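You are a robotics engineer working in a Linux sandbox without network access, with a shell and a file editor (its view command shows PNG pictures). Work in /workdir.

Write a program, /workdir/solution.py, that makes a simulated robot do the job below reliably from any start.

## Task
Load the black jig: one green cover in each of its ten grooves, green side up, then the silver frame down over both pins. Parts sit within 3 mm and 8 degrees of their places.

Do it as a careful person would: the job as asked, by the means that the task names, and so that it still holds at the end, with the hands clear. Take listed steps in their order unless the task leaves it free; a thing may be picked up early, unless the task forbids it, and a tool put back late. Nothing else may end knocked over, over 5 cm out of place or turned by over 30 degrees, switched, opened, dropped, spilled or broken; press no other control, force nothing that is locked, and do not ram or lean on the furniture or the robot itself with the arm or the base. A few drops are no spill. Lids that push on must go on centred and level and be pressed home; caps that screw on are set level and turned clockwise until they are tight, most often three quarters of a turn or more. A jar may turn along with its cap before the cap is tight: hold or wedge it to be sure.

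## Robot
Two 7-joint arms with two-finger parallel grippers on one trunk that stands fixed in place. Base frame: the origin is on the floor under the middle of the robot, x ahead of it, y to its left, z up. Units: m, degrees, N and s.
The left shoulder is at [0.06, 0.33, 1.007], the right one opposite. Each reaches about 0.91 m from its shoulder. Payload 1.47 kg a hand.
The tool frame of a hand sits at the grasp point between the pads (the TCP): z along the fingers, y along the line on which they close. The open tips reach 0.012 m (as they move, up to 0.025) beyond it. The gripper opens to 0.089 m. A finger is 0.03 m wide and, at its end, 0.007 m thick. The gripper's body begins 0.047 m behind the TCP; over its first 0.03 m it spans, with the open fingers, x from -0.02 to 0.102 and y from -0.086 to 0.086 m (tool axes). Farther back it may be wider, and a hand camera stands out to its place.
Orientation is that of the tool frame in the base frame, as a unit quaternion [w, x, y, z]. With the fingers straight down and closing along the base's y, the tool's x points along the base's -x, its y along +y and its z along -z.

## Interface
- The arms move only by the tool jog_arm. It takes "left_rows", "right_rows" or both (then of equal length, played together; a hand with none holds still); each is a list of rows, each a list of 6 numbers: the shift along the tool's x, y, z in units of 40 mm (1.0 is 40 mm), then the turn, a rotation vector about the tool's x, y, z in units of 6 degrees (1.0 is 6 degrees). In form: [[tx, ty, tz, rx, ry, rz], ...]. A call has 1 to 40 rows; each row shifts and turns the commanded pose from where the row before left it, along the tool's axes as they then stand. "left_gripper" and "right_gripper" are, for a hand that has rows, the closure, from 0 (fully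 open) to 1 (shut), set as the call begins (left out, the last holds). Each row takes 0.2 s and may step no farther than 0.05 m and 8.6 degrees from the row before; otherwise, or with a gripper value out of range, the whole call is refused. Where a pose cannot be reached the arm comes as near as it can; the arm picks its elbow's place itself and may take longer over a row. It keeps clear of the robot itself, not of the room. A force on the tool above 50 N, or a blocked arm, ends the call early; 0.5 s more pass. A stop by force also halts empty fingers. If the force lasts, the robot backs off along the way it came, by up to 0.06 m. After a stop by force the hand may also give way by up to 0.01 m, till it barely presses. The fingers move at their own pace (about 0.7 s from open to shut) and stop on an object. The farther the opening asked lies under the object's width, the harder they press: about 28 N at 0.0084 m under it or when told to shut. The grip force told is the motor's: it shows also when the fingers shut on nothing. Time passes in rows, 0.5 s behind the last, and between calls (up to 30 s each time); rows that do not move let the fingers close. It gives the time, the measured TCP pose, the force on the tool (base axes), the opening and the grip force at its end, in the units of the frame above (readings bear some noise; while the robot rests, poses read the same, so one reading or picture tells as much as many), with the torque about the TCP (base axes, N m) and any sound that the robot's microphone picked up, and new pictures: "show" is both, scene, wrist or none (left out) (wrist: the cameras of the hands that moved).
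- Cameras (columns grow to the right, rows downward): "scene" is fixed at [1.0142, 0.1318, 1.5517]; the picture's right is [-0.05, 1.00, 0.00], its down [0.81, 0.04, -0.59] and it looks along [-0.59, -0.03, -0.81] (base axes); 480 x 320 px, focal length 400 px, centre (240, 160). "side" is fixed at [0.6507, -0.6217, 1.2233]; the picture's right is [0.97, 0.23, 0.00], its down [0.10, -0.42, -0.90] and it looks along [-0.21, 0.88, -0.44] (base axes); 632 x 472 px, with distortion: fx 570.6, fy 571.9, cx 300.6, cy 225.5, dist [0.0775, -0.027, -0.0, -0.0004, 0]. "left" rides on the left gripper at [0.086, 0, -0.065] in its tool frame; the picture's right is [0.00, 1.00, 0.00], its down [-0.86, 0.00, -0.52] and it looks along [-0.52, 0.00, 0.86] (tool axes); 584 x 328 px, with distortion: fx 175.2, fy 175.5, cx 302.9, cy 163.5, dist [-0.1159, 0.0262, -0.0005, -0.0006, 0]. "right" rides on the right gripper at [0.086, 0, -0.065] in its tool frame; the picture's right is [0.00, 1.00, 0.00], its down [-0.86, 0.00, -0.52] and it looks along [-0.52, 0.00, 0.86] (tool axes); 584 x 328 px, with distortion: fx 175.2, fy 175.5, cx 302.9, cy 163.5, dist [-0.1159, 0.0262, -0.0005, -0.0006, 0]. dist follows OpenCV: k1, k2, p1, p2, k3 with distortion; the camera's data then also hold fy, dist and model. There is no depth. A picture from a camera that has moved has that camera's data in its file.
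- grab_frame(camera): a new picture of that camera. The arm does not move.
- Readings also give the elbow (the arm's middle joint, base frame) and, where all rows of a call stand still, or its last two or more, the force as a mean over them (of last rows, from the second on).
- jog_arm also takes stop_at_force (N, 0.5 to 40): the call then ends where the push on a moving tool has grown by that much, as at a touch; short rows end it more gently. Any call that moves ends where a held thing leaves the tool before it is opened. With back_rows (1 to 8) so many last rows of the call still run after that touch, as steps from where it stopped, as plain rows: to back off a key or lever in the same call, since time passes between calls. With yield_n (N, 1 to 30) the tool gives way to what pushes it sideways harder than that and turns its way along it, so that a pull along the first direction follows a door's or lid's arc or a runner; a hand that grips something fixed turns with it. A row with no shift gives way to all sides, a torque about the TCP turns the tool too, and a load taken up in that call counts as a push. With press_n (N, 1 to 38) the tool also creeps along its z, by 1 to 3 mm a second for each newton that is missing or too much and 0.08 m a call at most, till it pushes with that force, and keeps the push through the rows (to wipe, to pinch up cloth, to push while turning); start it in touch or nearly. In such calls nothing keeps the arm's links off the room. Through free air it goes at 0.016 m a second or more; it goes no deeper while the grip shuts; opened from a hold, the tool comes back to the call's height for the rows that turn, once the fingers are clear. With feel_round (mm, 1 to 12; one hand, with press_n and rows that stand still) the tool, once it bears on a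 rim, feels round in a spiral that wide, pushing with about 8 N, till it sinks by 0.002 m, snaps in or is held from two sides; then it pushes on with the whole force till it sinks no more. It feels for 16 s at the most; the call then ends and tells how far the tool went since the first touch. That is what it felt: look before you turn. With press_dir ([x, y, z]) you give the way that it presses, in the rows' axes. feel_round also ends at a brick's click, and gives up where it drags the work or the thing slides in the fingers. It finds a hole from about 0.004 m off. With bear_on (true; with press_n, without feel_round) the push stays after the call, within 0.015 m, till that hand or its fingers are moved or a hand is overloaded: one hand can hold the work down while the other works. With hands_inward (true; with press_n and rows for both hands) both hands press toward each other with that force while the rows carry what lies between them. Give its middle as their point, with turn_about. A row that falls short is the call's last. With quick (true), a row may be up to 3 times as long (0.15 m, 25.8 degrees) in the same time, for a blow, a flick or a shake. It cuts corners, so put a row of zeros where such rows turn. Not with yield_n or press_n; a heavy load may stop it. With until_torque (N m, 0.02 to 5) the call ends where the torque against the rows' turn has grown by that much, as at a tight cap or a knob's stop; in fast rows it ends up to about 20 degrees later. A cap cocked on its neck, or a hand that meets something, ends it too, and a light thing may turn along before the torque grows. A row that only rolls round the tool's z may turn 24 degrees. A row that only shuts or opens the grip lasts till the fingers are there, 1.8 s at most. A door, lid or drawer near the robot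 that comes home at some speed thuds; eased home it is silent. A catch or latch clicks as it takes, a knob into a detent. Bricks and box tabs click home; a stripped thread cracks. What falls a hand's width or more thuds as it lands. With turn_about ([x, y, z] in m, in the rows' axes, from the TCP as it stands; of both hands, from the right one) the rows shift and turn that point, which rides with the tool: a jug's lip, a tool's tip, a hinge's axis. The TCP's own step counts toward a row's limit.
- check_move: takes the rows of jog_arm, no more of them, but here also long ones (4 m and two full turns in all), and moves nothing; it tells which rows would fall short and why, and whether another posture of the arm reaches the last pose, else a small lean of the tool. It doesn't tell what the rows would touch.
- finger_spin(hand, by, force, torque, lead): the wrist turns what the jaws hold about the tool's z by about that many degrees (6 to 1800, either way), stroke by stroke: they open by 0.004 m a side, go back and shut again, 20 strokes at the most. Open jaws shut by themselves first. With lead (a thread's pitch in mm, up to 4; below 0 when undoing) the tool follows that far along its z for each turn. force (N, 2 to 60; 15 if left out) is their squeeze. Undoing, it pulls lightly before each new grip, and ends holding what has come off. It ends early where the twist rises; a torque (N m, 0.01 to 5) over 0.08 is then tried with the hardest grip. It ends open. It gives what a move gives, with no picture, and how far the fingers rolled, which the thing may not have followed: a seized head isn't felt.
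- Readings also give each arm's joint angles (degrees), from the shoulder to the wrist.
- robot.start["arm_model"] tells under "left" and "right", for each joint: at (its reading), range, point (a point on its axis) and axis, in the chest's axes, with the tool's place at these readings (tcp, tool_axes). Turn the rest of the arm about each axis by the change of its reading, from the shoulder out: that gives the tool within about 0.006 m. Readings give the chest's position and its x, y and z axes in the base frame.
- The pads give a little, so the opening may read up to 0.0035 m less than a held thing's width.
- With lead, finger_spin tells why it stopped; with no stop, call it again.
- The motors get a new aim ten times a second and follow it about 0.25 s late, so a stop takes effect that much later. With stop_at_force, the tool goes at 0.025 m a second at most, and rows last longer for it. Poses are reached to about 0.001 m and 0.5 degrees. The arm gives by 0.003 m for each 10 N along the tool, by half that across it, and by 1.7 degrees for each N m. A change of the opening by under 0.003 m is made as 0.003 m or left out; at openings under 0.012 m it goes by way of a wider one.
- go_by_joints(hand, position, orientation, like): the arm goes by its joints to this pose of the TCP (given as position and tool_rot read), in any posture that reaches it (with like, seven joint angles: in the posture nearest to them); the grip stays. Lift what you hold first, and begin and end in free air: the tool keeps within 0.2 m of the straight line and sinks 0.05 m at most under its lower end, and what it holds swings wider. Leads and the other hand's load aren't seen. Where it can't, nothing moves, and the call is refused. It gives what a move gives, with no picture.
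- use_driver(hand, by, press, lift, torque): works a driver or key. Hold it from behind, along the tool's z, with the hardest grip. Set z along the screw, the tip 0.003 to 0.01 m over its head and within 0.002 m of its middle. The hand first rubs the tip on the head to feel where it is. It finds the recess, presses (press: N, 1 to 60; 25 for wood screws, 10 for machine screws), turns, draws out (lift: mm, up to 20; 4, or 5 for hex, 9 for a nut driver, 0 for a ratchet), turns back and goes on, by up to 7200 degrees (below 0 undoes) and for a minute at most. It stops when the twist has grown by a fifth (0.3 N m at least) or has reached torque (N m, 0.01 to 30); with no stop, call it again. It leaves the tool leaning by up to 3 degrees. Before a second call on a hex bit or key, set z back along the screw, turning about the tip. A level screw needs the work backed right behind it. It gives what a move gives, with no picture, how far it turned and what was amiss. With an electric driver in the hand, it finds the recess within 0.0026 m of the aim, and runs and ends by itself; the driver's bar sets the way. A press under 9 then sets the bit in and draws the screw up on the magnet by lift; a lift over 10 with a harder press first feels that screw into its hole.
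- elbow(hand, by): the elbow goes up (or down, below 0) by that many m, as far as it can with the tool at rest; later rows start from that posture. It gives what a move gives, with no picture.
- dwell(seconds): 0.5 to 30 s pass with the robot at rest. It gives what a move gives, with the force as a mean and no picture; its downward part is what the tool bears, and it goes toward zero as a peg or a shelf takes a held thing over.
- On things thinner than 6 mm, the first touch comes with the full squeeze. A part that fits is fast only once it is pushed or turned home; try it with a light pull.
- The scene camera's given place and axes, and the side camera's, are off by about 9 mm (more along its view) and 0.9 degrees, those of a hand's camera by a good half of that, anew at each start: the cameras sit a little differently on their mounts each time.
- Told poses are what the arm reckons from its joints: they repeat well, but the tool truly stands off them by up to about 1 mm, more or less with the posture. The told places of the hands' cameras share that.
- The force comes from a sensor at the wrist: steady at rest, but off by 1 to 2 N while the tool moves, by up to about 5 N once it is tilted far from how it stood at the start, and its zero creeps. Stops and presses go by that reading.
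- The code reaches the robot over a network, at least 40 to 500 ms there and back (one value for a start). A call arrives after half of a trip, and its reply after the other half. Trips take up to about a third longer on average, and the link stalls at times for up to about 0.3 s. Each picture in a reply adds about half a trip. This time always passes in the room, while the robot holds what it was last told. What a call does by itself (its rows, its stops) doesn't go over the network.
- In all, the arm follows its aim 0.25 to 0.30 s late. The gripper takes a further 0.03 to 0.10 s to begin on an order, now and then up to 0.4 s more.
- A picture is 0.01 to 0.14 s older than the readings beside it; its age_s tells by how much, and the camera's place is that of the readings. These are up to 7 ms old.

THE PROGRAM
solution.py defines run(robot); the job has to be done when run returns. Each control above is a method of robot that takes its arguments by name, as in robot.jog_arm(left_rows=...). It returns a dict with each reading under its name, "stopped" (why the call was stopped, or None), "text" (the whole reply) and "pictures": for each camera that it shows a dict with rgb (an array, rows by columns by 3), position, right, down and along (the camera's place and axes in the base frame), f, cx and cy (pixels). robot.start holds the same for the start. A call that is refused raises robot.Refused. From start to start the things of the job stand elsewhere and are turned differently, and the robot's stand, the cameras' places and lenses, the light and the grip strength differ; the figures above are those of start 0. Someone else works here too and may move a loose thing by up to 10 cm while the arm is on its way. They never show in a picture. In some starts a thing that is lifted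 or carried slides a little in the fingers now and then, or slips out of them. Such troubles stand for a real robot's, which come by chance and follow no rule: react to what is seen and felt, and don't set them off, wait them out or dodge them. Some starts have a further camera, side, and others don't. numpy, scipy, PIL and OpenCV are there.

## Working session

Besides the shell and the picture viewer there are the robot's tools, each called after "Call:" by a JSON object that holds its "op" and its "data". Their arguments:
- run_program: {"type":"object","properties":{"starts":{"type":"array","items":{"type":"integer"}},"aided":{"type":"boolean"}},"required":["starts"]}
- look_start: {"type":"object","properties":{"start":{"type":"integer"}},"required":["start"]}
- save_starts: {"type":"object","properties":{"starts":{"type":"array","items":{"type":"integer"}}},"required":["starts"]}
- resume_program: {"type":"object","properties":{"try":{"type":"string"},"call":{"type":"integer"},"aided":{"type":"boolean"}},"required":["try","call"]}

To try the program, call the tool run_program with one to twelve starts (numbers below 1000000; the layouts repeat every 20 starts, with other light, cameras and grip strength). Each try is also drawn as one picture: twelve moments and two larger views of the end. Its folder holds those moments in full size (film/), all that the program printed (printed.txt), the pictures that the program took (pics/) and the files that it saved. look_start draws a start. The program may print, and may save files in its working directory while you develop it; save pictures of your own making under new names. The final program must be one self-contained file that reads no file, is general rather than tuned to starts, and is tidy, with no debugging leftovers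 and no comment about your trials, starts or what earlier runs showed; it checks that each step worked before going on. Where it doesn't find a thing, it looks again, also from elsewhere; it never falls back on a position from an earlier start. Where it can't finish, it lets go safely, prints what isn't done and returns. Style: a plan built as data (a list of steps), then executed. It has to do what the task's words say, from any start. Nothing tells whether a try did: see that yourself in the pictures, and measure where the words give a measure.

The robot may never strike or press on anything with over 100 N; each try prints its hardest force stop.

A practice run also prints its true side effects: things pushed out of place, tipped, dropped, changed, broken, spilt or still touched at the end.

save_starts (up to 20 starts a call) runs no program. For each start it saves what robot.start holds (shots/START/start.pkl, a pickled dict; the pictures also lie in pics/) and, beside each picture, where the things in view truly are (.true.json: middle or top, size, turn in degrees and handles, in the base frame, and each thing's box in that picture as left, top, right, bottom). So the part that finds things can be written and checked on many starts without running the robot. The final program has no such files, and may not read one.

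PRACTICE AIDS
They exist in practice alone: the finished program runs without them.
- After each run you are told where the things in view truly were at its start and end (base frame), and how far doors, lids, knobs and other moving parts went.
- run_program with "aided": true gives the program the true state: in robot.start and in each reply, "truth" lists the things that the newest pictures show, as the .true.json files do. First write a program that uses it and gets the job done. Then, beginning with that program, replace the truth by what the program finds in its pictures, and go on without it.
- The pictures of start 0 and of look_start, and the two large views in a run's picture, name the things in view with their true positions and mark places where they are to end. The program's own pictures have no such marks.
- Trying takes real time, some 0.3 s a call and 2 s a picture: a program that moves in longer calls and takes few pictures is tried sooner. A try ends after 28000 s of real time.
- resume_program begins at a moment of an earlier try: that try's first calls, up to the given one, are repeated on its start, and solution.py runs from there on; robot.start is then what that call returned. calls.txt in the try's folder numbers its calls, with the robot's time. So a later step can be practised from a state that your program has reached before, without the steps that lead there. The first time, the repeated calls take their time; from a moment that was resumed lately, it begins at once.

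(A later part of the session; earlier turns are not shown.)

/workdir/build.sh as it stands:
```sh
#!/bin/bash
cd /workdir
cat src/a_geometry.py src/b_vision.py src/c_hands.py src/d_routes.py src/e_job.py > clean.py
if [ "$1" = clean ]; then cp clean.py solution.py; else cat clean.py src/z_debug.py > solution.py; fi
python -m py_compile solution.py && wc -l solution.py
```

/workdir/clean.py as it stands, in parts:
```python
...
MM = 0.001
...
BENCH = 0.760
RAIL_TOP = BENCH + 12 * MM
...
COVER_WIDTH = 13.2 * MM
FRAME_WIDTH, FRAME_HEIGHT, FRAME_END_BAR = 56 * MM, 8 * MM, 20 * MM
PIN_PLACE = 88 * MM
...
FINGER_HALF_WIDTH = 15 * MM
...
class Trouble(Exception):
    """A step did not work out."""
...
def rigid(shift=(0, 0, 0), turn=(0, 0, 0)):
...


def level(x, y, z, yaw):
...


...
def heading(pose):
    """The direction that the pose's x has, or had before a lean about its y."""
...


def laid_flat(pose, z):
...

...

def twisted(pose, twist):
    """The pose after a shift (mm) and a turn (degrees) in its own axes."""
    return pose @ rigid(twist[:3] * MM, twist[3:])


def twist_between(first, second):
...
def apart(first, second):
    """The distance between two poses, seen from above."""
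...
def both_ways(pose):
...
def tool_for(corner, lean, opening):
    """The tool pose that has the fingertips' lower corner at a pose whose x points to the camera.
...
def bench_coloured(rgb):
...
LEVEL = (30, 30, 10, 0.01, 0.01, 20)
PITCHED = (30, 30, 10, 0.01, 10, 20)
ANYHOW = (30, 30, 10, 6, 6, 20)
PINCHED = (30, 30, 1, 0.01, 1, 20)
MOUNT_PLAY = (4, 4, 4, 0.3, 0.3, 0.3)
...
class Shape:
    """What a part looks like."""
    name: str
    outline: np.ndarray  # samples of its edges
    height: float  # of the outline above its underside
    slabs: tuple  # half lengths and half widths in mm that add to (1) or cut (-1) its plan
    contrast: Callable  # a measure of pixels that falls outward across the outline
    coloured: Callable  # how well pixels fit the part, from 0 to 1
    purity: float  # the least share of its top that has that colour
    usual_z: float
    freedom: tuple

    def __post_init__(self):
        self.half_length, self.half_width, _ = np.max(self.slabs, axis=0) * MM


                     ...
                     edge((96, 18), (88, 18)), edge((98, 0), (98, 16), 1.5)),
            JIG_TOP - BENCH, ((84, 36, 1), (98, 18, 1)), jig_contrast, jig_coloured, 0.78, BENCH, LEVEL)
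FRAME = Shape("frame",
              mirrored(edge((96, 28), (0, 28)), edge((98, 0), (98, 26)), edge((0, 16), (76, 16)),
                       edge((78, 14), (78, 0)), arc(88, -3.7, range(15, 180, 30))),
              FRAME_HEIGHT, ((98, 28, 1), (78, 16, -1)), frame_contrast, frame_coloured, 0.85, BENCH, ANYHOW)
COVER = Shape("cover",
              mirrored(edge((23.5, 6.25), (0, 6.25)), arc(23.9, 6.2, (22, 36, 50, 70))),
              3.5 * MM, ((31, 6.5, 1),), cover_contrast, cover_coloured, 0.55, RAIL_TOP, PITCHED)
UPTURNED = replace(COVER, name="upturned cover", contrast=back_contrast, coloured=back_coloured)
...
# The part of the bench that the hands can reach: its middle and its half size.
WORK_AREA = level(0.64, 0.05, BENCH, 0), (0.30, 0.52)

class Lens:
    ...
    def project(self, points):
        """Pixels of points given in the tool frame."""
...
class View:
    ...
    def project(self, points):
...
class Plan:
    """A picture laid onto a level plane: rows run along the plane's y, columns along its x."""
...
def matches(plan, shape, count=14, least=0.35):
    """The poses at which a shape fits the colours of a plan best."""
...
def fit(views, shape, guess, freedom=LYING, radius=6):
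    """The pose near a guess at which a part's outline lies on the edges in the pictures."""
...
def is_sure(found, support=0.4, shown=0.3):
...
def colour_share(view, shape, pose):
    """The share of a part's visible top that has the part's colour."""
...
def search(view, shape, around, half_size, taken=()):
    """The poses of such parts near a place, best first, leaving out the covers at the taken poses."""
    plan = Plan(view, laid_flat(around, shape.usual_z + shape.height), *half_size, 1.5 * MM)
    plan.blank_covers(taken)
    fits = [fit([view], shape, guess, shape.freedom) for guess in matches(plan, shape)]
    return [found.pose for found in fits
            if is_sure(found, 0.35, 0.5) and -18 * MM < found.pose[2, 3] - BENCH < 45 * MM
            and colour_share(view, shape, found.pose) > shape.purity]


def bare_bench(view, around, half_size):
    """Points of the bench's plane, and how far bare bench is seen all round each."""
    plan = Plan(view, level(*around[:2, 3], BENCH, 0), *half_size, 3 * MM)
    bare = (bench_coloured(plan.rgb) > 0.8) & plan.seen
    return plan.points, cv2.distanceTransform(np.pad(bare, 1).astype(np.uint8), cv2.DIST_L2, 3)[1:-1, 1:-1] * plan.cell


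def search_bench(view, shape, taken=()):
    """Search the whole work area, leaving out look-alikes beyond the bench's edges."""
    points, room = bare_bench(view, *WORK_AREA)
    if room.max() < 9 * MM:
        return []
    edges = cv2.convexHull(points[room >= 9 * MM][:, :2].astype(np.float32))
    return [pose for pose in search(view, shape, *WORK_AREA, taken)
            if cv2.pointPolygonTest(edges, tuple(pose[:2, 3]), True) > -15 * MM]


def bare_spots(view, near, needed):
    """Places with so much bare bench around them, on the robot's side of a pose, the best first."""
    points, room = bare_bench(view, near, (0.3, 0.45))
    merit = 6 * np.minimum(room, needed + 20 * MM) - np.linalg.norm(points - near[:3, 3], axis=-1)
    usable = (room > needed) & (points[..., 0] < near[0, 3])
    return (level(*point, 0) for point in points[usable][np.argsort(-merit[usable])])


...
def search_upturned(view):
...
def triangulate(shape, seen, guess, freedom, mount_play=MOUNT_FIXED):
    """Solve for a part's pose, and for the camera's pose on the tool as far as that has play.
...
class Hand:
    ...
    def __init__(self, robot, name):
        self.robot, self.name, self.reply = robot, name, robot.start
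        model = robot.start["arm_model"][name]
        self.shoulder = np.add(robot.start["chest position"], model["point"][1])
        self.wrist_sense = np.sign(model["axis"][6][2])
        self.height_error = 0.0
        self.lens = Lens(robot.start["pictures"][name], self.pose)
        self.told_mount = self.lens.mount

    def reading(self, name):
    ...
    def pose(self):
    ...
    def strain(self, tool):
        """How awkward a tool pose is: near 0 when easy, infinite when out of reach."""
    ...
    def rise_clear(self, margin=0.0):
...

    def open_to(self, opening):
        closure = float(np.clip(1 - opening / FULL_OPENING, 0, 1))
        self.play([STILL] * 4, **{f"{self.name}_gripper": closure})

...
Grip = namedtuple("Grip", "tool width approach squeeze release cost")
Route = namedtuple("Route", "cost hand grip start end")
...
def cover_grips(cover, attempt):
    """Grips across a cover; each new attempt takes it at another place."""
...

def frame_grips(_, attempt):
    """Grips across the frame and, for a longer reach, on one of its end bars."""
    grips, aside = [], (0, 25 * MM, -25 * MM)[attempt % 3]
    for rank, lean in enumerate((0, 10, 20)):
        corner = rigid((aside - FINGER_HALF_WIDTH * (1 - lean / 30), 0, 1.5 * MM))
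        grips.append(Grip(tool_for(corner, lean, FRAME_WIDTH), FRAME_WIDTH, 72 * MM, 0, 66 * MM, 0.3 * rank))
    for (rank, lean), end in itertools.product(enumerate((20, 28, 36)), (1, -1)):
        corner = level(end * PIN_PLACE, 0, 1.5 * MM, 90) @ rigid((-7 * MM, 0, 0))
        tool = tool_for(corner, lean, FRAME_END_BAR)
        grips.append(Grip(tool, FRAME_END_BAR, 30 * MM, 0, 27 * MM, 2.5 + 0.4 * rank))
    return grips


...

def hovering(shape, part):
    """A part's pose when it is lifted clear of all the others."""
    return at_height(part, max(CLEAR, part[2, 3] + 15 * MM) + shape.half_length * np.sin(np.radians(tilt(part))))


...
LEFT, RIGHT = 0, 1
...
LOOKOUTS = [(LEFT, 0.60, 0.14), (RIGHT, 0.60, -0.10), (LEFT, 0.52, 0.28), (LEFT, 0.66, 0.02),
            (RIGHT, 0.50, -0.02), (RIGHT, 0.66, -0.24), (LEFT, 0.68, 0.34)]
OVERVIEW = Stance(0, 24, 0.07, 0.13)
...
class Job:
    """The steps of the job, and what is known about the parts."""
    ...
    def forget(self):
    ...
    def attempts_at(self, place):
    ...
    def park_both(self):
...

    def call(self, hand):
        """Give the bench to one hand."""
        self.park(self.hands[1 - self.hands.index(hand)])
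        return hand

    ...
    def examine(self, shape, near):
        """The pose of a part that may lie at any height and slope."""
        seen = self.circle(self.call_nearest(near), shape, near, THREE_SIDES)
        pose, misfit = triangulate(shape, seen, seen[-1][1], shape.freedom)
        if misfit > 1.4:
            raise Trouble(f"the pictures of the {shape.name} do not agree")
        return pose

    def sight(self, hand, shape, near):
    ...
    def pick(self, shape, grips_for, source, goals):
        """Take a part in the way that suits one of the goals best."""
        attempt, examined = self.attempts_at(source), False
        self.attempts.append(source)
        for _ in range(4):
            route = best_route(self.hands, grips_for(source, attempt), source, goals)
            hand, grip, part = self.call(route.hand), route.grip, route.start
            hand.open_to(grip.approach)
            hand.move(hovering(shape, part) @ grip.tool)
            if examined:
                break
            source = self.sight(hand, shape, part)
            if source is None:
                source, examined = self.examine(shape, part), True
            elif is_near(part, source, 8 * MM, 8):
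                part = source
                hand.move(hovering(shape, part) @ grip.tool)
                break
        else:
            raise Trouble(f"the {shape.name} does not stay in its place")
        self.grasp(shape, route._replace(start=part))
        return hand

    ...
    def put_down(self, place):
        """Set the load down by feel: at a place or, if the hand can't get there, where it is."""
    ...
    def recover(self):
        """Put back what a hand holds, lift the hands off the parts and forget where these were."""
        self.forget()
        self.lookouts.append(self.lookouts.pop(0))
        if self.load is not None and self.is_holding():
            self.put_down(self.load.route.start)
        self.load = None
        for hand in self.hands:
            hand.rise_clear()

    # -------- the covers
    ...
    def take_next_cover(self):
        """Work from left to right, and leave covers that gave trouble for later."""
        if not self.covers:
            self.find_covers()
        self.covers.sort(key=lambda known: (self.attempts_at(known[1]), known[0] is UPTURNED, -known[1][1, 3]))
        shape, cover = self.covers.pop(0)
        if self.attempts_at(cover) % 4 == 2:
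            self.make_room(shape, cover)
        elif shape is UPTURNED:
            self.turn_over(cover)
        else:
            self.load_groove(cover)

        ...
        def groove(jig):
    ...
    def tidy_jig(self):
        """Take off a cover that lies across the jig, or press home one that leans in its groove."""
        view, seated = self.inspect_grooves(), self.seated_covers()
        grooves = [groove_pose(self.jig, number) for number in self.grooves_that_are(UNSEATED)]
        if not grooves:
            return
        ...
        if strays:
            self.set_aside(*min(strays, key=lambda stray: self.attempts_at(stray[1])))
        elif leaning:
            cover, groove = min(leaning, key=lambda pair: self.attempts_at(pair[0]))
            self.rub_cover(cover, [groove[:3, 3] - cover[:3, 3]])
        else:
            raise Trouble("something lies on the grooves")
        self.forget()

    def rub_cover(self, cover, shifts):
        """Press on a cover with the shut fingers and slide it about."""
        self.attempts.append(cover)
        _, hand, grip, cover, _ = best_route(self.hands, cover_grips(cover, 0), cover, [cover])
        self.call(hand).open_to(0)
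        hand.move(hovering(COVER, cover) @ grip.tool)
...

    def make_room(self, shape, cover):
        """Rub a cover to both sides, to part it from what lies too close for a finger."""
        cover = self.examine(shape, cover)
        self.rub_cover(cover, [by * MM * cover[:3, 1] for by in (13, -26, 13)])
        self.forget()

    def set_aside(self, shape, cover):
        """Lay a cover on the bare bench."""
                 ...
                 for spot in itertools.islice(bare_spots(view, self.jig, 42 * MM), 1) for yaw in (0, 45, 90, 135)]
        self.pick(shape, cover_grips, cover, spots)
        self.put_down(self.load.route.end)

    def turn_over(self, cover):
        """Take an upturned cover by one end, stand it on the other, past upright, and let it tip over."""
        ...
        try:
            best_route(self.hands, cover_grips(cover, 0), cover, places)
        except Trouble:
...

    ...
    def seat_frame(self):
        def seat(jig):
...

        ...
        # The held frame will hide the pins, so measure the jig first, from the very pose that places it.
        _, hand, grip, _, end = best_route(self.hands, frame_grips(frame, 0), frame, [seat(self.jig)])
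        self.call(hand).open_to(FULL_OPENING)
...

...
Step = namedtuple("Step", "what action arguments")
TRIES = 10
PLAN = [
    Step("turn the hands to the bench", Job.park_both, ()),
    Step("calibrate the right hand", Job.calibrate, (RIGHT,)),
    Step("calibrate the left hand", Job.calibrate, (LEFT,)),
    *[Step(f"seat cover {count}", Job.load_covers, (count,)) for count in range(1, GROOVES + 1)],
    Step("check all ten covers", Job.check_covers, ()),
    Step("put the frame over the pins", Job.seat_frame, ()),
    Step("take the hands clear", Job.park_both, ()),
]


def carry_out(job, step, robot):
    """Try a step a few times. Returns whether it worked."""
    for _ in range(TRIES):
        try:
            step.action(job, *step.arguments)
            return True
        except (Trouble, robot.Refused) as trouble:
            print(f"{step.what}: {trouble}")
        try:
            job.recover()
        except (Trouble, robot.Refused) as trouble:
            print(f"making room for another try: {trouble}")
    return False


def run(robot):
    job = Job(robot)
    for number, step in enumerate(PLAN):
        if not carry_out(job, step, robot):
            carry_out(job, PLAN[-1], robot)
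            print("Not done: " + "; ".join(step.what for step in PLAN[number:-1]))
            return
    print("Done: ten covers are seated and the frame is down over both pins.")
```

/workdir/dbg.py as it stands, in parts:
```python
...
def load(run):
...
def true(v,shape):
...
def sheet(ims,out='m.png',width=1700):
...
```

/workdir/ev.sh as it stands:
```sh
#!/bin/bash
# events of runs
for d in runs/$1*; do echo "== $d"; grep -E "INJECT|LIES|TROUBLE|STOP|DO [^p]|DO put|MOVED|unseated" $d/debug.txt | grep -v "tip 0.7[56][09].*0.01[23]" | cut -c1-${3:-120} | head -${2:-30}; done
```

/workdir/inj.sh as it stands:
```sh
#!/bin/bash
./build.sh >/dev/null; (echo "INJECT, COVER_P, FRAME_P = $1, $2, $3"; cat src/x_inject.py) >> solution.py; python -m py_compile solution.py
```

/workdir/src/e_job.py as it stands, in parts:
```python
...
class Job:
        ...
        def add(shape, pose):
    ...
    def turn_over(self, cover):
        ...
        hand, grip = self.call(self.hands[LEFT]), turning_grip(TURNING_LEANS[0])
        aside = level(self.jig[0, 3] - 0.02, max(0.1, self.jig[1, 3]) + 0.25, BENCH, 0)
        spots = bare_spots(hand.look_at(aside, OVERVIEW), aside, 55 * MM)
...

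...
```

```bash
cd /workdir; cat > t9.py <<'E'
from dbg import *
V=load('018_start39')
ims=[]
for n in (24,27,29,34):
    v=V[n]; p=v.project(np.array([0.635,0.335,0.777])); x,y=p.astype(int)
    c=v.d['rgb'][max(0,y-60):y+60,max(0,x-50):x+50]
    ims.append(Image.fromarray(cv2.resize(c,None,fx=4,fy=4,interpolation=cv2.INTER_CUBIC)))
sheet(ims)
E
python t9.py; ./ev.sh 018_start41 40 150 | tail -32
```

```text
[312s c167] DO rub_cover [0.633, 0.312, 0.773] 
[324s c171] STOP left [0.6335, 0.3152, 0.8056] tip 0.7782 [0.5, 0.1, 0.4] 0.0 stopped in row 14 (left hand): the force on the tool changed by as much 
[407s c216] INJECT cover [0.598, 0.286, 0.829]
[411s c219]    LIES [0.582, 0.277, 0.775] 80.0 154
[411s c219] TROUBLE injected drop
[424s c225]    groove [0.589, 0.319] unseated err [-30.1, 4.3, 0.0] 0.6 tilt 0
[424s c225] DO tidy_jig
[426s c227]    groove [0.589, 0.319] unseated err [-30.1, 4.2, -0.0] 0.7 tilt 0
[426s c227] DO set_aside upturned cover [0.584, 0.287, 0.776]
[440s c232] TROUBLE the upturned cover is not where it was
[453s c237]    groove [0.589, 0.319] unseated err [-30.2, 4.3, 0.0] 0.6 tilt 0
[453s c237] DO tidy_jig
[455s c239]    groove [0.589, 0.319] unseated err [-30.2, 4.1, -0.0] 0.6 tilt 0
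[455s c239] DO set_aside upturned cover [0.584, 0.289, 0.778]
[478s c247] DO examine upturned cover [0.584, 0.289, 0.778]
[506s c260] DO put_down [0.608, 0.432, 0.76]
[516s c262] STOP left [0.6277, 0.4322, 0.7898] tip 0.7618 [0.0, 0.2, 0.1] 0.0133 stopped in row 23 (left hand): the force on the tool changed by as mu
[666s c330]    groove [0.588, 0.32] unseated err [-3.8, 1.1, 1.0] -0.4 tilt 22
[679s c335]    groove [0.588, 0.32] unseated err [-3.6, 0.7, 1.0] -0.5 tilt 22
[679s c335] DO tidy_jig
[681s c337]    groove [0.589, 0.319] unseated err [-3.5, 0.5, 1.0] -0.5 tilt 22
[681s c337] DO rub_cover [0.59, 0.319, 0.773] 
[693s c341] STOP left [0.5913, 0.3229, 0.8055] tip 0.7781 [0.1, 0.3, 0.1] 0.0 stopped in row 13 (left hand): the force on the tool changed by as much 
[862s c413] DO turn_over [0.609, 0.408, 0.772]
[873s c419] TROUBLE the upturned cover is not where it was
[942s c445] DO turn_over [0.61, 0.427, 0.772]
[978s c450] DO examine upturned cover [0.61, 0.427, 0.772]
[1010s c467] DO put_down [0.581, 0.647, 0.76]
[1021s c471] DO examine upturned cover [0.581, 0.647, 0.76]
[1051s c487] TROUBLE the upturned cover is not in the fingers
[1052s c488] STOP left [0.5971, 0.6394, 0.8109] tip 0.782 [-0.3, 0.2, -0.1] 0.0085 stopped in row 3 (left hand): the held thing left the tool; the com
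[1052s c488] TROUBLE the left hand was stopped (stopped in row 3 (left hand): the held thing left the tool; the commanded pose is now the measured one
```

View /workdir/m.png

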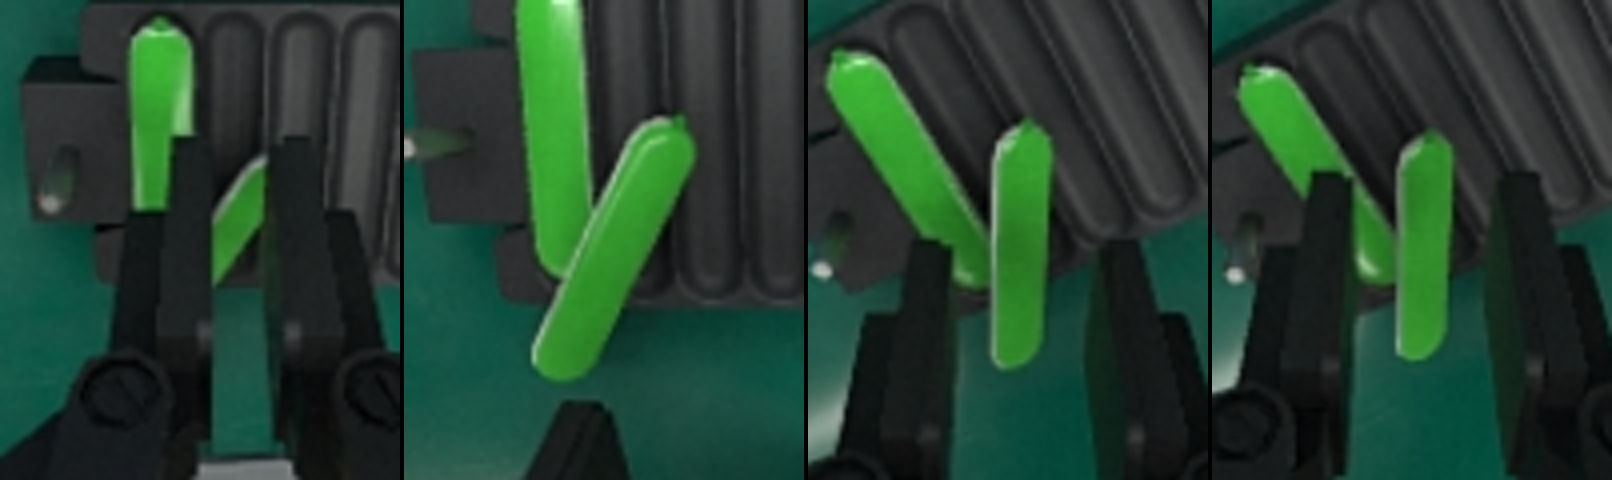

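```bash
cd /workdir; cat > t9.py <<'E'
from dbg import *
V=load('018_start39')
near=level(0.633,0.335,0.773,-34)
for n in (27,29,34):
    v=V[n]
    plan = Plan(v, laid_flat(near, COVER.usual_z + COVER.height), 0.062,0.0375, 1.5 * MM)
    for g in matches(plan,COVER):
        for fr in (PITCHED,(30,30,10,20,10,20),(30,30,4,20,10,20)):
            f=fit([v],COVER,g,fr)
            print(n,np.round(f.pose[:3,3],4),round(heading(f.pose)),np.round(twist_between(g,f.pose),1),round(f.support,2),round(f.shown,2),round(colour_share(v,COVER,f.pose),2))
E
python t9.py
```

```text
27 [0.6322 0.3351 0.7726] -34 [ 1.3 -0.3  0.6  0.   2.9 -0. ] 0.67 1.0 1.0
27 [0.6328 0.3361 0.7737] -36 [ 1.2  0.8  1.7 23.5  4.7 -0.6] 0.75 1.0 1.0
27 [0.6321 0.3356 0.7724] -34 [ 0.9  0.   0.4  3.5  3.7 -0.1] 0.67 1.0 1.0
27 [0.6587 0.3423 0.7735] -7 [-0.6 -0.4  1.5  0.  -1.   0.5] 0.58 1.0 0.99
27 [0.6588 0.3418 0.7746] -7 [-0.3 -0.9  2.6 -1.2 -1.5  0.4] 0.67 1.0 0.99
27 [0.6588 0.3425 0.773 ] -6 [-0.5 -0.1  1.   0.6  0.7  1.3] 0.72 1.0 0.99
29 [0.6253 0.3379 0.7626] 145 [ 4.5  0.6 -9.4 -0.  -5.5  2.4] 0.42 1.0 0.99
29 [0.6322 0.3356 0.7745] 145 [ -2.4  -1.6   2.5 -24.4  -2.6   2.2] 0.75 1.0 1.0
29 [0.6311 0.3361 0.7726] 144 [ -1.2  -1.4   0.6 -22.9  -3.6   1.7] 0.67 1.0 1.0
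29 [0.6589 0.3423 0.7736] -6 [-0.3 -0.4  1.6 -0.  -0.3  0.8] 0.45 0.85 1.0
29 [0.6588 0.344  0.7698] -7 [-0.6  1.3 -2.2  5.5 -3.2  0.1] 0.55 0.85 1.0
29 [0.6593 0.3433 0.7712] -7 [-0.   0.7 -0.8  4.  -4.6 -0.5] 0.55 0.85 1.0
34 [0.6239 0.339  0.7632] 146 [ 4.8  0.5 -8.8 -0.  -5.1  2.6] 0.25 1.0 1.0
34 [0.6295 0.3373 0.771 ] 143 [ -0.7  -1.5  -1.  -24.2  -4.6   1. ] 0.67 1.0 1.0
34 [0.6299 0.337  0.7718] 143 [ -1.2  -1.5  -0.2 -25.   -4.2   1.1] 0.67 1.0 1.0
34 [0.659  0.3423 0.7739] -6 [-0.2 -0.3  1.9  0.  -0.  -1.8] 0.73 0.65 0.98
34 [0.6591 0.3423 0.7739] -6 [-0.2 -0.4  1.9 -0.8 -0.1 -1.9] 0.58 0.65 0.99
34 [0.6587 0.3432 0.7722] -6 [-0.5  0.5  0.2  1.4 -0.2 -2.3] 0.58 0.65 0.99
```

```bash
cd /workdir; cp -r src src_v2; python - <<'E'
import re
def sub(f,a,b,n=1):
    s=open(f).read(); assert s.count(a)>=1,(f,a); assert n!=1 or s.count(a)==1,(f,a,s.count(a)); open(f,'w').write(s.replace(a,b))
A,B,C,D,E='src/a_geometry.py','src/b_vision.py','src/c_hands.py','src/d_routes.py','src/e_job.py'
sub(A,"FRAME_WIDTH, FRAME_HEIGHT, FRAME_END_BAR = 56 * MM, 8 * MM, 20 * MM","FRAME_WIDTH, FRAME_HEIGHT = 56 * MM, 8 * MM\nFRAME_END_BAR, FRAME_SIDE_BAR = 20 * MM, 12 * MM")
sub(A,'''def twisted(pose, twist):''','''def roll(pose):
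    """How far the pose's y points upward."""
    return np.degrees(np.arcsin(np.clip(pose[2, 1], -1, 1)))


def twisted(pose, twist):''')
# vision
sub(B,"ANYHOW = (30, 30, 10, 6, 6, 20)\n","ROLLED = (30, 30, 4, 20, 10, 20)\nANYHOW = (30, 30, 10, 6, 6, 20)\n")
sub(B,"    freedom: tuple\n","    freedoms: tuple  # the ways in which it may lie, the likeliest first\n")
sub(B,"jig_coloured, 0.78, BENCH, LEVEL)","jig_coloured, 0.78, BENCH, (LEVEL,))")
sub(B,"frame_coloured, 0.85, BENCH, ANYHOW)","frame_coloured, 0.85, BENCH, (ANYHOW,))")
sub(B,"0.55, RAIL_TOP, PITCHED)","0.55, RAIL_TOP, (PITCHED, ROLLED))")
sub(B,"WORK_AREA = level(0.64, 0.05, BENCH, 0), (0.30, 0.52)","WORK_AREA = level(0.64, 0.11, BENCH, 0), (0.30, 0.58)")
sub(B,'''    fits = [fit([view], shape, guess, shape.freedom) for guess in matches(plan, shape)]
    return [found.pose for found in fits
            if is_sure(found, 0.35, 0.5) and -18 * MM < found.pose[2, 3] - BENCH < 45 * MM
            and colour_share(view, shape, found.pose) > shape.purity]
''','''    poses = []
    for guess in matches(plan, shape):
        for freedom in shape.freedoms:
            found = fit([view], shape, guess, freedom)
            if (is_sure(found, 0.35, 0.5) and -18 * MM < found.pose[2, 3] - BENCH < 45 * MM
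                    and colour_share(view, shape, found.pose) > shape.purity):
                poses.append(found.pose)
                break
    return poses
''')
sub(B,'''def bare_bench(view, around, half_size):
    """Points of the bench's plane, and how far bare bench is seen all round each."""
    plan = Plan(view, level(*around[:2, 3], BENCH, 0), *half_size, 3 * MM)
    bare = (bench_coloured(plan.rgb) > 0.8) & plan.seen
    return plan.points, cv2.distanceTransform(np.pad(bare, 1).astype(np.uint8), cv2.DIST_L2, 3)[1:-1, 1:-1] * plan.cell
''','''def bare_bench(view):
    """The points of the work area, and how far bare bench is seen all round each."""
    middle, half_size = WORK_AREA
    plan = Plan(view, middle, *half_size, 3 * MM)
    bare = np.pad((bench_coloured(plan.rgb) > 0.8) & plan.seen, 1).astype(np.uint8)
    return plan.points, cv2.distanceTransform(bare, cv2.DIST_L2, 3)[1:-1, 1:-1] * plan.cell
''')
sub(B,"bare_bench(view, *WORK_AREA)","bare_bench(view)")
sub(B,"bare_bench(view, near, (0.3, 0.45))","bare_bench(view)")
# hands
sub(C,"        self.height_error = 0.0\n","        self.height_error, self.parked_posture = 0.0, None\n")
sub(C,'''    def open_to(self, opening):''','''    def straighten(self):
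        """Give a parked arm back the posture that it first parked in, from which it drifts with use."""
        posture = self.reading("joint angles")
        if self.parked_posture is None:
            self.parked_posture = posture
        elif np.abs(np.subtract(posture, self.parked_posture)).max() > 45:
            self.reply = self.robot.go_by_joints(hand=self.name, position=self.reading("position"),
                                                 orientation=self.reading("tool_rot"), like=self.parked_posture)

    def open_to(self, opening):''')
# routes
s=open(D).read()
a=s.index("def frame_grips"); b=s.index("def hovering")
s=s[:a]+'''def frame_grips(frame, attempt):
    """Grips across the frame or on a side bar, by turns, and for a longer reach on an end bar.

    A frame that leans on something is first tried by its higher side bar.
    """
    leans = abs(roll(frame)) > 6
    if attempt // 2 % 2 == leans:
        width, side = FRAME_WIDTH, 0
    else:
        width, side = FRAME_SIDE_BAR, np.sign(roll(frame)) if leans else (-1) ** attempt
    grips, along, across = [], (0, 25 * MM, -25 * MM)[attempt % 3], side * (FRAME_WIDTH - width) / 2
    for rank, lean in enumerate((0, 10, 20)):
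        corner = rigid((along - FINGER_HALF_WIDTH * (1 - lean / 30), across, 1.5 * MM))
        approach = width + (10 * MM if side else 16 * MM)
        grips.append(Grip(tool_for(corner, lean, width), width, approach, 0, width + 10 * MM, 0.3 * rank))
    for (rank, lean), end in itertools.product(enumerate((20, 28, 36)), (1, -1)):
        corner = level(end * PIN_PLACE, 0, 1.5 * MM, 90) @ rigid((-7 * MM, 0, 0))
        tool = tool_for(corner, lean, FRAME_END_BAR)
        grips.append(Grip(tool, FRAME_END_BAR, 30 * MM, 0, 27 * MM, 2.5 + 0.4 * rank))
    return grips


def best_route(hands, grips_for, source, goals, attempt=0):
    """The easiest way for one hand to take a part from a pose to one of some others."""
    ends = [end for goal in goals for end in both_ways(goal)]
    routes = [Route(grip.cost + hand.strain(start @ grip.tool) + hand.strain(end @ grip.tool),
                    hand, grip, start, end)
              for start in both_ways(source)
              for hand, grip, end in itertools.product(hands, grips_for(start, attempt), ends)]
    routes = [route for route in routes if np.isfinite(route.cost)]
    if not routes:
        raise Trouble("no hand can take a part to its place")
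    return min(routes, key=lambda route: route.cost)


'''+s[b:]
open(D,'w').write(s)
# job
sub(E,"(LEFT, 0.68, 0.34)]","(LEFT, 0.68, 0.34), (LEFT, 0.52, 0.50)]")
sub(E,'''    def call(self, hand):''','''    def rest_arms(self):
        self.park_both()
        for hand in self.hands:
            hand.straighten()

    def call(self, hand):''')
sub(E,'''        pose, misfit = triangulate(shape, seen, seen[-1][1], shape.freedom)
        if misfit > 1.4:
            raise Trouble(f"the pictures of the {shape.name} do not agree")
        return pose
''','''        pose, misfit = triangulate(shape, seen, seen[-1][1], shape.freedoms[-1])
        if misfit > 1.4:
            raise Trouble(f"the pictures of the {shape.name} do not agree")
        return pose if shape is FRAME else pose @ rigid(turn=(-roll(pose), 0, 0))
''')
sub(E,"best_route(self.hands, grips_for(source, attempt), source, goals)","best_route(self.hands, grips_for, source, goals, attempt)")
sub(E,"best_route(self.hands, cover_grips(cover, 0), cover, [cover])","best_route(self.hands, cover_grips, cover, [cover])")
sub(E,"best_route(self.hands, cover_grips(cover, 0), cover, places)","best_route(self.hands, cover_grips, cover, places)")
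sub(E,"best_route(self.hands, frame_grips(frame, 0), frame, [seat(self.jig)])","best_route(self.hands, frame_grips, frame, [seat(self.jig)],\n                                           self.attempts_at(frame))")
sub(E,'''        self.load = None
        for hand in self.hands:
            hand.rise_clear()
''','''        self.load = None
        self.rest_arms()
''')
sub(E,"Put back what a hand holds, lift the hands off the parts and forget where these were.","Put back what a hand holds, take the hands clear and forget where the parts were.")
sub(E,'''        if self.attempts_at(cover) % 4 == 2:
            self.make_room(shape, cover)
        elif shape is UPTURNED:''','''        if self.attempts_at(cover) % 4 == 2:
            self.make_room(shape, cover)
        elif self.attempts_at(cover) % 4 == 3:
            self.set_aside(shape, cover)
        elif shape is UPTURNED:''')
sub(E,'''            self.set_aside(*min(strays, key=lambda stray: self.attempts_at(stray[1])))
''','''            shape, cover = min(strays, key=lambda stray: self.attempts_at(stray[1]))
            (self.make_room if self.attempts_at(cover) % 3 == 2 else self.set_aside)(shape, cover)
''')
sub(E,'''            self.rub_cover(cover, [groove[:3, 3] - cover[:3, 3]])
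''','''            self.attempts.append(cover)
            self.rub_cover(cover, [groove[:3, 3] - cover[:3, 3]])
''')
sub(E,'''        self.attempts.append(cover)
        _, hand, grip, cover, _ =''','''        _, hand, grip, cover, _ =''')
sub(E,'''        cover = self.examine(shape, cover)
        self.rub_cover''','''        self.attempts.append(cover)
        cover = self.examine(shape, cover)
        self.rub_cover''')
sub(E,'''        self.pick(shape, cover_grips, cover, spots)
        self.put_down(self.load.route.end)
''','''        self.pick(shape, cover_grips, cover, spots)
        self.put_down(self.load.route.end)
        self.forget()
''')
sub(E,'Step("turn the hands to the bench", Job.park_both, ())','Step("turn the hands to the bench", Job.rest_arms, ())')
s=open(E).read()
a=s.index("def carry_out")
s=s[:a]+'''def carry_out(job, step, robot):
    """Try a step a few times, beginning afresh after each mishap. Returns whether it worked."""
    for attempt in range(TRIES):
        try:
            if attempt:
                job.recover()
            step.action(job, *step.arguments)
            return True
        except (Trouble, robot.Refused) as trouble:
            print(f"{step.what}: {trouble}")
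    return False


def run(robot):
    job = Job(robot)
    for number, step in enumerate(PLAN):
        if not carry_out(job, step, robot):
            carry_out(job, GIVING_UP, robot)
            print("Not done: " + "; ".join(step.what for step in PLAN[number:]))
            return
    print("Done: ten covers are seated and the frame is down over both pins.")
'''
s=s.replace('''    Step("take the hands clear", Job.park_both, ()),
]
''','''    Step("take the hands clear", Job.park_both, ()),
]
GIVING_UP = Step("let go safely", Job.recover, ())
''')
open(E,'w').write(s)
E
./build.sh; grep -n "freedom" clean.py | head -30; cat t7.py | head -40; cat t8.py
```

```text
1447 solution.py
254:    freedoms: tuple  # the ways in which it may lie, the likeliest first
455:def robust_step(errors, slopes, so_far, freedom, scale):
458:    stiffness = 1 / np.square(freedom)
477:def fit(views, shape, guess, freedom=LYING, radius=6):
486:            pose = twisted(pose, robust_step(errors, slopes, so_far, freedom, 0.25 * reach))
507:        for freedom in shape.freedoms:
508:            found = fit([view], shape, guess, freedom)
555:def triangulate(shape, seen, guess, freedom, mount_play=MOUNT_FIXED):
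568:        step = robust_step(errors, np.c_[by_part, by_camera], so_far, freedom + mount_play, scale)
956:        pose, misfit = triangulate(shape, seen, seen[-1][1], shape.freedoms[-1])
exec(open('dbg.py').read())
import sys,collections
np.set_printoptions(suppress=True,precision=2,linewidth=200)
C=collections.Counter()
for r in sys.argv[1:]:
    vs=load(r); seen=set()
    for n,v in enumerate(vs):
        key=(v.d['hand'],*v.tool[:2,3].round(2))
        if v.tool[2,3]<0.93 or key in seen: continue
        seen.add(key)
        for shape in (JIG,FRAME):
            T=true(v,shape); P=search_bench(v,shape)
            for p in P:
                if not T or apart(p,T[0])>0.03: print(r,n,shape.name,'FALSE',p[:3,3])
            C[shape.name,bool(T),bool(P)]+=1
            if T and not P: print(r,n,shape.name,'missed',key[0],np.array(key[1:]),T[0][:2,3],len(search(v,shape,*WORK_AREA)))
print(C)
exec(open('clean.py').read())
import pickle, json, glob
class Rb: pass
rng=np.random.default_rng(0)
rb=Rb(); rb.start=pickle.load(open('shots/0/start.pkl','rb')); H=[Hand(rb,'left'),Hand(rb,'right')]
L={}
for s in range(20):
    T={}
    for f in glob.glob(f'shots/{s}/pics/*.true.json'):
        d=json.load(open(f)); d=d['things'] if isinstance(d,dict) and 'things' in d else d
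        for t in d:
            if t['name'] in('black grooved jig','hold-down frame'): T[t['name']]=level(*(t.get('centre') or t.get('middle'))[:2],BENCH,t['yaw'])
    J,F=T['black grooved jig'],T['hold-down frame']
    def ok(J,F):
        try: return best_route(H,frame_grips(F,0),F,[at_height(J,FRAME_SEAT)]).cost
        except Trouble: return np.inf
    def jit(P):
        a=rng.uniform(0,7); r=rng.uniform(.04,.1); return level(P[0,3]+r*np.cos(a),P[1,3]+r*np.sin(a),BENCH,heading(P)+rng.uniform(-8,8))
    print(s,J[:2,3].round(2),F[:2,3].round(2),round(ok(J,F),1),'frame moved fails',sum(np.isinf(ok(J,jit(F))) for _ in range(20)),'jig moved fails',sum(np.isinf(ok(jit(J),F)) for _ in range(20)))
```

```bash
cd /workdir; sed -i 's/max(0.1, self.jig\[1, 3\]) + 0.25/np.clip(self.jig[1, 3] + 0.25, 0.35, 0.5)/' src/e_job.py; ./build.sh; cat > t10.py <<'E'
exec(open('dbg.py').read())
import sys,collections,time
np.set_printoptions(suppress=True,precision=3,linewidth=200)
C=collections.Counter()
for r in sys.argv[1:]:
    vs=load(r); seen=set()
    for n,v in enumerate(vs):
        key=(v.d['hand'],*v.tool[:2,3].round(2))
        if v.tool[2,3]<0.93 or key in seen or not v.d['truth']: continue
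        seen.add(key)
        T=true(v,COVER)
        for nm,P in (('green',search_bench(v,COVER)),('back',search_upturned(v))):
            for p in P:
                ok=any(apart(p,t)<0.03 for t in T)
                C[nm,ok,abs(roll(p))>0.5]+=1
                if not ok: print(r,n,nm,'FALSE',p[:3,3],round(roll(p)))
print(C)
E
time python t10.py 012_start24 012_start27 012_start31 012_start32 016_start33 017_start34 017_start35 018_start36 018_start37 018_start38 018_start39 018_start41 018_start42
```

```text
1447 solution.py
012_start24 0 back FALSE [0.644 0.207 0.78 ] 0
012_start24 0 back FALSE [ 0.478 -0.101  0.769] 0
012_start27 0 back FALSE [ 0.478 -0.105  0.772] 0
012_start27 0 back FALSE [ 0.48  -0.204  0.775] 0
016_start33 35 back FALSE [0.722 0.387 0.78 ] 0
017_start35 19 back FALSE [0.466 0.275 0.777] 0
017_start35 30 back FALSE [0.436 0.325 0.773] 15
017_start35 30 back FALSE [0.44  0.243 0.78 ] 0
018_start36 102 back FALSE [ 0.775 -0.156  0.767] 0
018_start36 102 back FALSE [ 0.797 -0.147  0.771] 0
018_start36 102 back FALSE [ 0.797 -0.179  0.771] 0
018_start36 111 back FALSE [0.703 0.349 0.786] 0
018_start37 75 back FALSE [0.847 0.299 0.775] 0
018_start37 75 back FALSE [ 0.538 -0.071  0.776] 0
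018_start37 93 back FALSE [0.837 0.089 0.771] -1
018_start37 93 back FALSE [0.858 0.104 0.772] 1
018_start39 0 back FALSE [ 0.487 -0.093  0.789] 0
018_start39 33 back FALSE [ 0.533 -0.073  0.773] 0
018_start39 43 back FALSE [0.836 0.026 0.771] -1
018_start41 56 back FALSE [ 0.677 -0.081  0.771] 0
018_start42 0 back FALSE [ 0.486 -0.102  0.772] 0
018_start42 8 back FALSE [0.642 0.198 0.781] 0
018_start42 60 back FALSE [ 0.835 -0.101  0.767] -2
Counter({('green', True, np.False_): 649, ('green', True, np.True_): 25, ('back', False, np.False_): 18, ('back', True, np.False_): 17, ('back', False, np.True_): 5, ('back', True, np.True_): 3})
real	6m21.973s
user	6m20.332s
sys	0m2.077s
```

```bash
cd /workdir; ./inj.sh 4 0.08 0.6
```

```text
(no output)
```

Call:
{"op": "run_program", "data": {"starts": [36,37,39,41], "aided": true}}

```text
start 36: the program ran to its end; ended at 1214 s after 586 calls; force stops 0; side effects: none; picture: runs/020_start36/film.png
truly, at the start (base frame, m): black grooved jig middle [0.589, 0.001, 0.777], turned -84.0 degrees; green cover middle [0.487, 0.125, 0.774], turned -4.0 degrees; green cover middle [0.482, 0.085, 0.774], turned -2.0 degrees; green cover middle [0.479, 0.045, 0.774], turned -2.0 degrees; green cover middle [0.477, 0.004, 0.774], turned -4.0 degrees; green cover middle [0.473, -0.036, 0.774], turned -7.0 degrees; green cover middle [0.472, -0.076, 0.774], turned -4.0 degrees; green cover middle [0.468, -0.116, 0.774], turned -2.0 degrees; green cover middle [0.465, -0.154, 0.774], turned -5.0 degrees; green cover middle [0.462, -0.195, 0.774], turned -6.0 degrees; green cover middle [0.46, -0.235, 0.774], turned -7.0 degrees; hold-down frame middle [0.61, -0.231, 0.764], turned 61.0 degrees; ribbed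 cover rest middle [0.473, -0.055, 0.766], turned -95.0 degrees; plastic cover middle [0.698, 0.28, 0.776], turned -90.0 degrees; hand roller middle [0.71, 0.062, 0.772], turned -90.0 degrees; press lever middle [0.809, -0.22, 1.078], turned to -0.0 degrees (shut 0.0, open 80.0)
truly, at the end (base frame, m): black grooved jig middle [0.598, 0.001, 0.777], turned -88.0 degrees; green cover middle [0.55, 0.061, 0.762], turned -83.0 degrees; green cover middle [0.595, 0.067, 0.776], turned 2.0 degrees; green cover middle [0.596, 0.053, 0.776], turned 2.0 degrees; green cover middle [0.595, 0.038, 0.776], turned 2.0 degrees; green cover middle [0.595, 0.023, 0.776], turned 2.0 degrees; green cover middle [0.597, 0.008, 0.776], turned 2.0 degrees; green cover middle [0.598, -0.006, 0.776], turned 2.0 degrees; green cover middle [0.597, -0.021, 0.776], turned 1.0 degrees; green cover middle [0.598, -0.036, 0.776], turned 2.0 degrees; green cover middle [0.599, -0.05, 0.776], turned 1.0 degrees; hold-down frame middle [0.622, -0.258, 0.764], turned 62.0 degrees; plastic cover middle [0.699, 0.444, 0.776], turned -94.0 degrees; plastic cover middle [0.713, 0.442, 0.776], turned -94.0 degrees; plastic cover middle [0.728, 0.441, 0.776], turned -94.0 degrees; plastic cover middle [0.743, 0.442, 0.776], turned -94.0 degrees
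truly, parts that move: press lever turns from 0 (shut) to 80 (open) degrees: -0 at the start, -0 to -0 on the way, -0 at the end; roller wheel turns from 0 (shut) to 360 (open) degrees: 0.4 at the start, 0.4 to 0.4 on the way, 0.4 at the end; press ram slides from 0 (shut) to 28 (open) mm: 0 at the start, 0 to 0 on the way, 0 at the end; clear key slides from 0 (shut) to 2 (open) mm: -0 at the start, -0 to -0 on the way, -0 at the end
seat cover 1: injected drop
seat cover 2: the fingers met something on their way to the cover
seat cover 2: the fingers met something on their way to the cover
seat cover 3: the fingers met something on their way to the cover
seat cover 10: the fingers met something on their way to the cover
seat cover 10: the fingers met something on their way to the cover
seat cover 10: the fingers met something on their way to the cover
seat cover 10: the fingers met something on their way to the cover
seat cover 10: the fingers met something on their way to the cover
seat cover 10: the fingers met something on their way to the cover
seat cover 10: the fingers met something on their way to the cover
seat cover 10: the fingers met something on their way to the cover
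seat cover 10: the fingers met something on their way to the cover
seat cover 10: the fingers met something on their way to the cover
Not done: seat cover 10; check all ten covers; put the frame over the pins; take the hands clear

start 37: the program ran to its end; ended at 1507 s after 635 calls; force stops 0; side effects: none; picture: runs/020_start37/film.png
truly, at the start (base frame, m): black grooved jig middle [0.65, 0.23, 0.777], turned -90.0 degrees; green cover middle [0.511, 0.331, 0.774], turned 2.0 degrees; green cover middle [0.511, 0.292, 0.774], turned 4.0 degrees; green cover middle [0.512, 0.252, 0.774], turned 4.0 degrees; green cover middle [0.514, 0.21, 0.774], turned 1.0 degrees; green cover middle [0.514, 0.17, 0.774], turned -1.0 degrees; green cover middle [0.517, 0.13, 0.774], turned 1.0 degrees; green cover middle [0.517, 0.09, 0.774], turned 4.0 degrees; green cover middle [0.518, 0.051, 0.774], turned 1.0 degrees; green cover middle [0.519, 0.011, 0.774], turned 0.0 degrees; green cover middle [0.521, -0.03, 0.774], turned -1.0 degrees; hold-down frame middle [0.674, -0.027, 0.764], turned -58.0 degrees; ribbed cover rest middle [0.516, 0.151, 0.766], turned -89.0 degrees; press lever middle [0.859, -0.02, 1.078], turned to -0.0 degrees (shut 0.0, open 80.0); plastic cover middle [0.748, 0.48, 0.776], turned -90.0 degrees; plastic cover middle [0.763, 0.481, 0.776], turned -90.0 degrees
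truly, at the end (base frame, m): black grooved jig middle [0.65, 0.23, 0.777], turned -90.0 degrees; green cover middle [0.65, 0.297, 0.776], turned 0.0 degrees; green cover middle [0.65, 0.282, 0.776], turned -1.0 degrees; green cover middle [0.649, 0.267, 0.776], turned 0.0 degrees; green cover middle [0.65, 0.193, 0.776], turned 0.0 degrees; green cover middle [0.651, 0.164, 0.776], turned 0.0 degrees; green cover middle [0.65, 0.178, 0.776], turned 0.0 degrees; green cover middle [0.649, 0.208, 0.776], turned -179.0 degrees; green cover middle [0.65, 0.252, 0.776], turned 1.0 degrees; green cover middle [0.651, 0.238, 0.776], turned 0.0 degrees; green cover middle [0.65, 0.223, 0.776], turned 0.0 degrees; hold-down frame middle [0.65, 0.23, 0.782], turned -90.0 degrees
truly, parts that move: press lever turns from 0 (shut) to 80 (open) degrees: -0 at the start, -0 to -0 on the way, -0 at the end; press ram slides from 0 (shut) to 28 (open) mm: 0 at the start, 0 to 0 on the way, 0 at the end; roller wheel turns from 0 (shut) to 360 (open) degrees: 0.4 at the start, 0.4 to 0.4 on the way, 0.4 at the end; clear key slides from 0 (shut) to 2 (open) mm: -0 at the start, -0 to -0 on the way, -0 at the end; plus-one key slides from 0 (shut) to 2 (open) mm: -0 at the start, -0 to -0 on the way, -0 at the end
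seat cover 3: the left hand was stopped (stopped in row 4 (left hand): the held thing left the tool; the commanded pose is now the measured one)
seat cover 3: injected drop
seat cover 4: the left hand was stopped (stopped in row 4 (left hand): the held thing left the tool; the commanded pose is now the measured one)
seat cover 4: injected drop
seat cover 4: the pictures of the cover do not agree
seat cover 4: the fingers met something on their way to the cover
seat cover 4: injected drop
seat cover 9: the cover is not in the fingers
put the frame over the pins: injected drop
Done: ten covers are seated and the frame is down over both pins.

start 39: the program ran to its end; ended at 1523 s after 635 calls; force stops 0; side effects: none; picture: runs/020_start39/film.png
truly, at the start (base frame, m): black grooved jig middle [0.651, 0.276, 0.777], turned -95.0 degrees; green cover middle [0.507, 0.333, 0.774], turned 0.0 degrees; green cover middle [0.505, 0.294, 0.774], turned 2.0 degrees; green cover middle [0.505, 0.253, 0.774], turned 2.0 degrees; green cover middle [0.505, 0.212, 0.774], turned -1.0 degrees; green cover middle [0.504, 0.172, 0.774], turned -3.0 degrees; green cover middle [0.505, 0.132, 0.774], turned -1.0 degrees; green cover middle [0.504, 0.092, 0.774], turned 2.0 degrees; green cover middle [0.504, 0.053, 0.774], turned -1.0 degrees; green cover middle [0.503, 0.013, 0.774], turned -2.0 degrees; green cover middle [0.504, -0.028, 0.774], turned -3.0 degrees; hold-down frame middle [0.679, -0.085, 0.764], turned -85.0 degrees; ribbed cover rest middle [0.505, 0.153, 0.766], turned -91.0 degrees; plastic cover middle [0.748, 0.43, 0.776], turned -90.0 degrees; plastic cover middle [0.763, 0.43, 0.776], turned -90.0 degrees; press lever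 middle [0.859, -0.07, 1.078], turned to -0.0 degrees (shut 0.0, open 80.0)
truly, at the end (base frame, m): 
truly, parts that move: press lever turns from 0 (shut) to 80 (open) degrees: -0 at the start, -0 to -0 on the way, -0 at the end; roller wheel turns from 0 (shut) to 360 (open) degrees: 0.4 at the start, 0.4 to 0.4 on the way, 0.4 at the end; press ram slides from 0 (shut) to 28 (open) mm: 0 at the start, 0 to 0 on the way, 0 at the end; clear key slides from 0 (shut) to 2 (open) mm: -0 at the start, -0 to -0 on the way, -0 at the end; top small drawer unit drawer slides from 0 (shut) to 315 (open) mm: 0 at the start, 0 to 0 on the way, 0 at the end
seat cover 1: injected drop
seat cover 10: the fingers met something on their way to the upturned cover
seat cover 10: the fingers met something on their way to the upturned cover
seat cover 10: the fingers met something on their way to the upturned cover
seat cover 10: the cover is not where it was
seat cover 10: the upturned cover is not where it was
seat cover 10: the cover is not where it was
seat cover 10: the cover is not where it was
seat cover 10: the cover is not where it was
seat cover 10: the cover is not where it was
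seat cover 10: the fingers met something on their way to the cover
Not done: seat cover 10; check all ten covers; put the frame over the pins; take the hands clear

start 41: the program ran to its end; ended at 2107 s after 854 calls; force stops 0; side effects: none; picture: runs/020_start41/film.png
truly, at the start (base frame, m): black grooved jig middle [0.62, 0.224, 0.777], turned 177.0 degrees; green cover middle [0.59, 0.139, 0.774], turned -3.0 degrees; green cover middle [0.586, 0.099, 0.774], turned -1.0 degrees; green cover middle [0.584, 0.059, 0.774], turned -1.0 degrees; green cover middle [0.582, 0.018, 0.774], turned -3.0 degrees; green cover middle [0.579, -0.022, 0.774], turned -6.0 degrees; green cover middle [0.578, -0.062, 0.774], turned -3.0 degrees; green cover middle [0.575, -0.102, 0.774], turned -1.0 degrees; green cover middle [0.573, -0.141, 0.774], turned -4.0 degrees; green cover middle [0.571, -0.181, 0.774], turned -5.0 degrees; green cover middle [0.569, -0.222, 0.774], turned -6.0 degrees; hold-down frame middle [0.722, -0.165, 0.764], turned -63.0 degrees; ribbed cover rest middle [0.579, -0.041, 0.766], turned -94.0 degrees
truly, at the end (base frame, m): black grooved jig middle [0.62, 0.224, 0.777], turned 177.0 degrees; green cover middle [0.687, 0.219, 0.776], turned -93.0 degrees; green cover middle [0.672, 0.219, 0.776], turned -93.0 degrees; green cover middle [0.553, 0.225, 0.776], turned 86.0 degrees; green cover middle [0.657, 0.222, 0.776], turned -93.0 degrees; green cover middle [0.643, 0.222, 0.776], turned -93.0 degrees; green cover middle [0.628, 0.223, 0.776], turned -94.0 degrees; green cover middle [0.613, 0.224, 0.776], turned -93.0 degrees; green cover middle [0.598, 0.225, 0.776], turned 86.0 degrees; green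 cover middle [0.583, 0.225, 0.776], turned -93.0 degrees; green cover middle [0.568, 0.226, 0.776], turned 87.0 degrees; hold-down frame middle [0.621, 0.224, 0.782], turned -3.0 degrees
truly, parts that move: roller wheel turns from 0 (shut) to 360 (open) degrees: 0.4 at the start, 0.4 to 0.4 on the way, 0.4 at the end; press ram slides from 0 (shut) to 28 (open) mm: 0 at the start, 0 to 0 on the way, 0 at the end; press lever turns from 0 (shut) to 80 (open) degrees: -0 at the start, -0 to -0 on the way, -0 at the end; clear key slides from 0 (shut) to 2 (open) mm: -0 at the start, -0 to -0 on the way, -0 at the end
seat cover 3: injected drop
seat cover 7: injected drop
seat cover 10: the left hand was stopped (stopped in row 16 (left hand): the held thing left the tool; the commanded pose is now the measured one)
seat cover 10: the upturned cover is not in the fingers
seat cover 10: the left hand was stopped (stopped in row 3 (left hand): the held thing left the tool; the commanded pose is now the measured one)
seat cover 10: the upturned cover is not where it was
seat cover 10: the pictures of the upturned cover do not agree
put the frame over the pins: injected drop
put the frame over the pins: injected drop
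put the frame over the pins: the frame is not where it was
Done: ten covers are seated and the frame is down over both pins.
```

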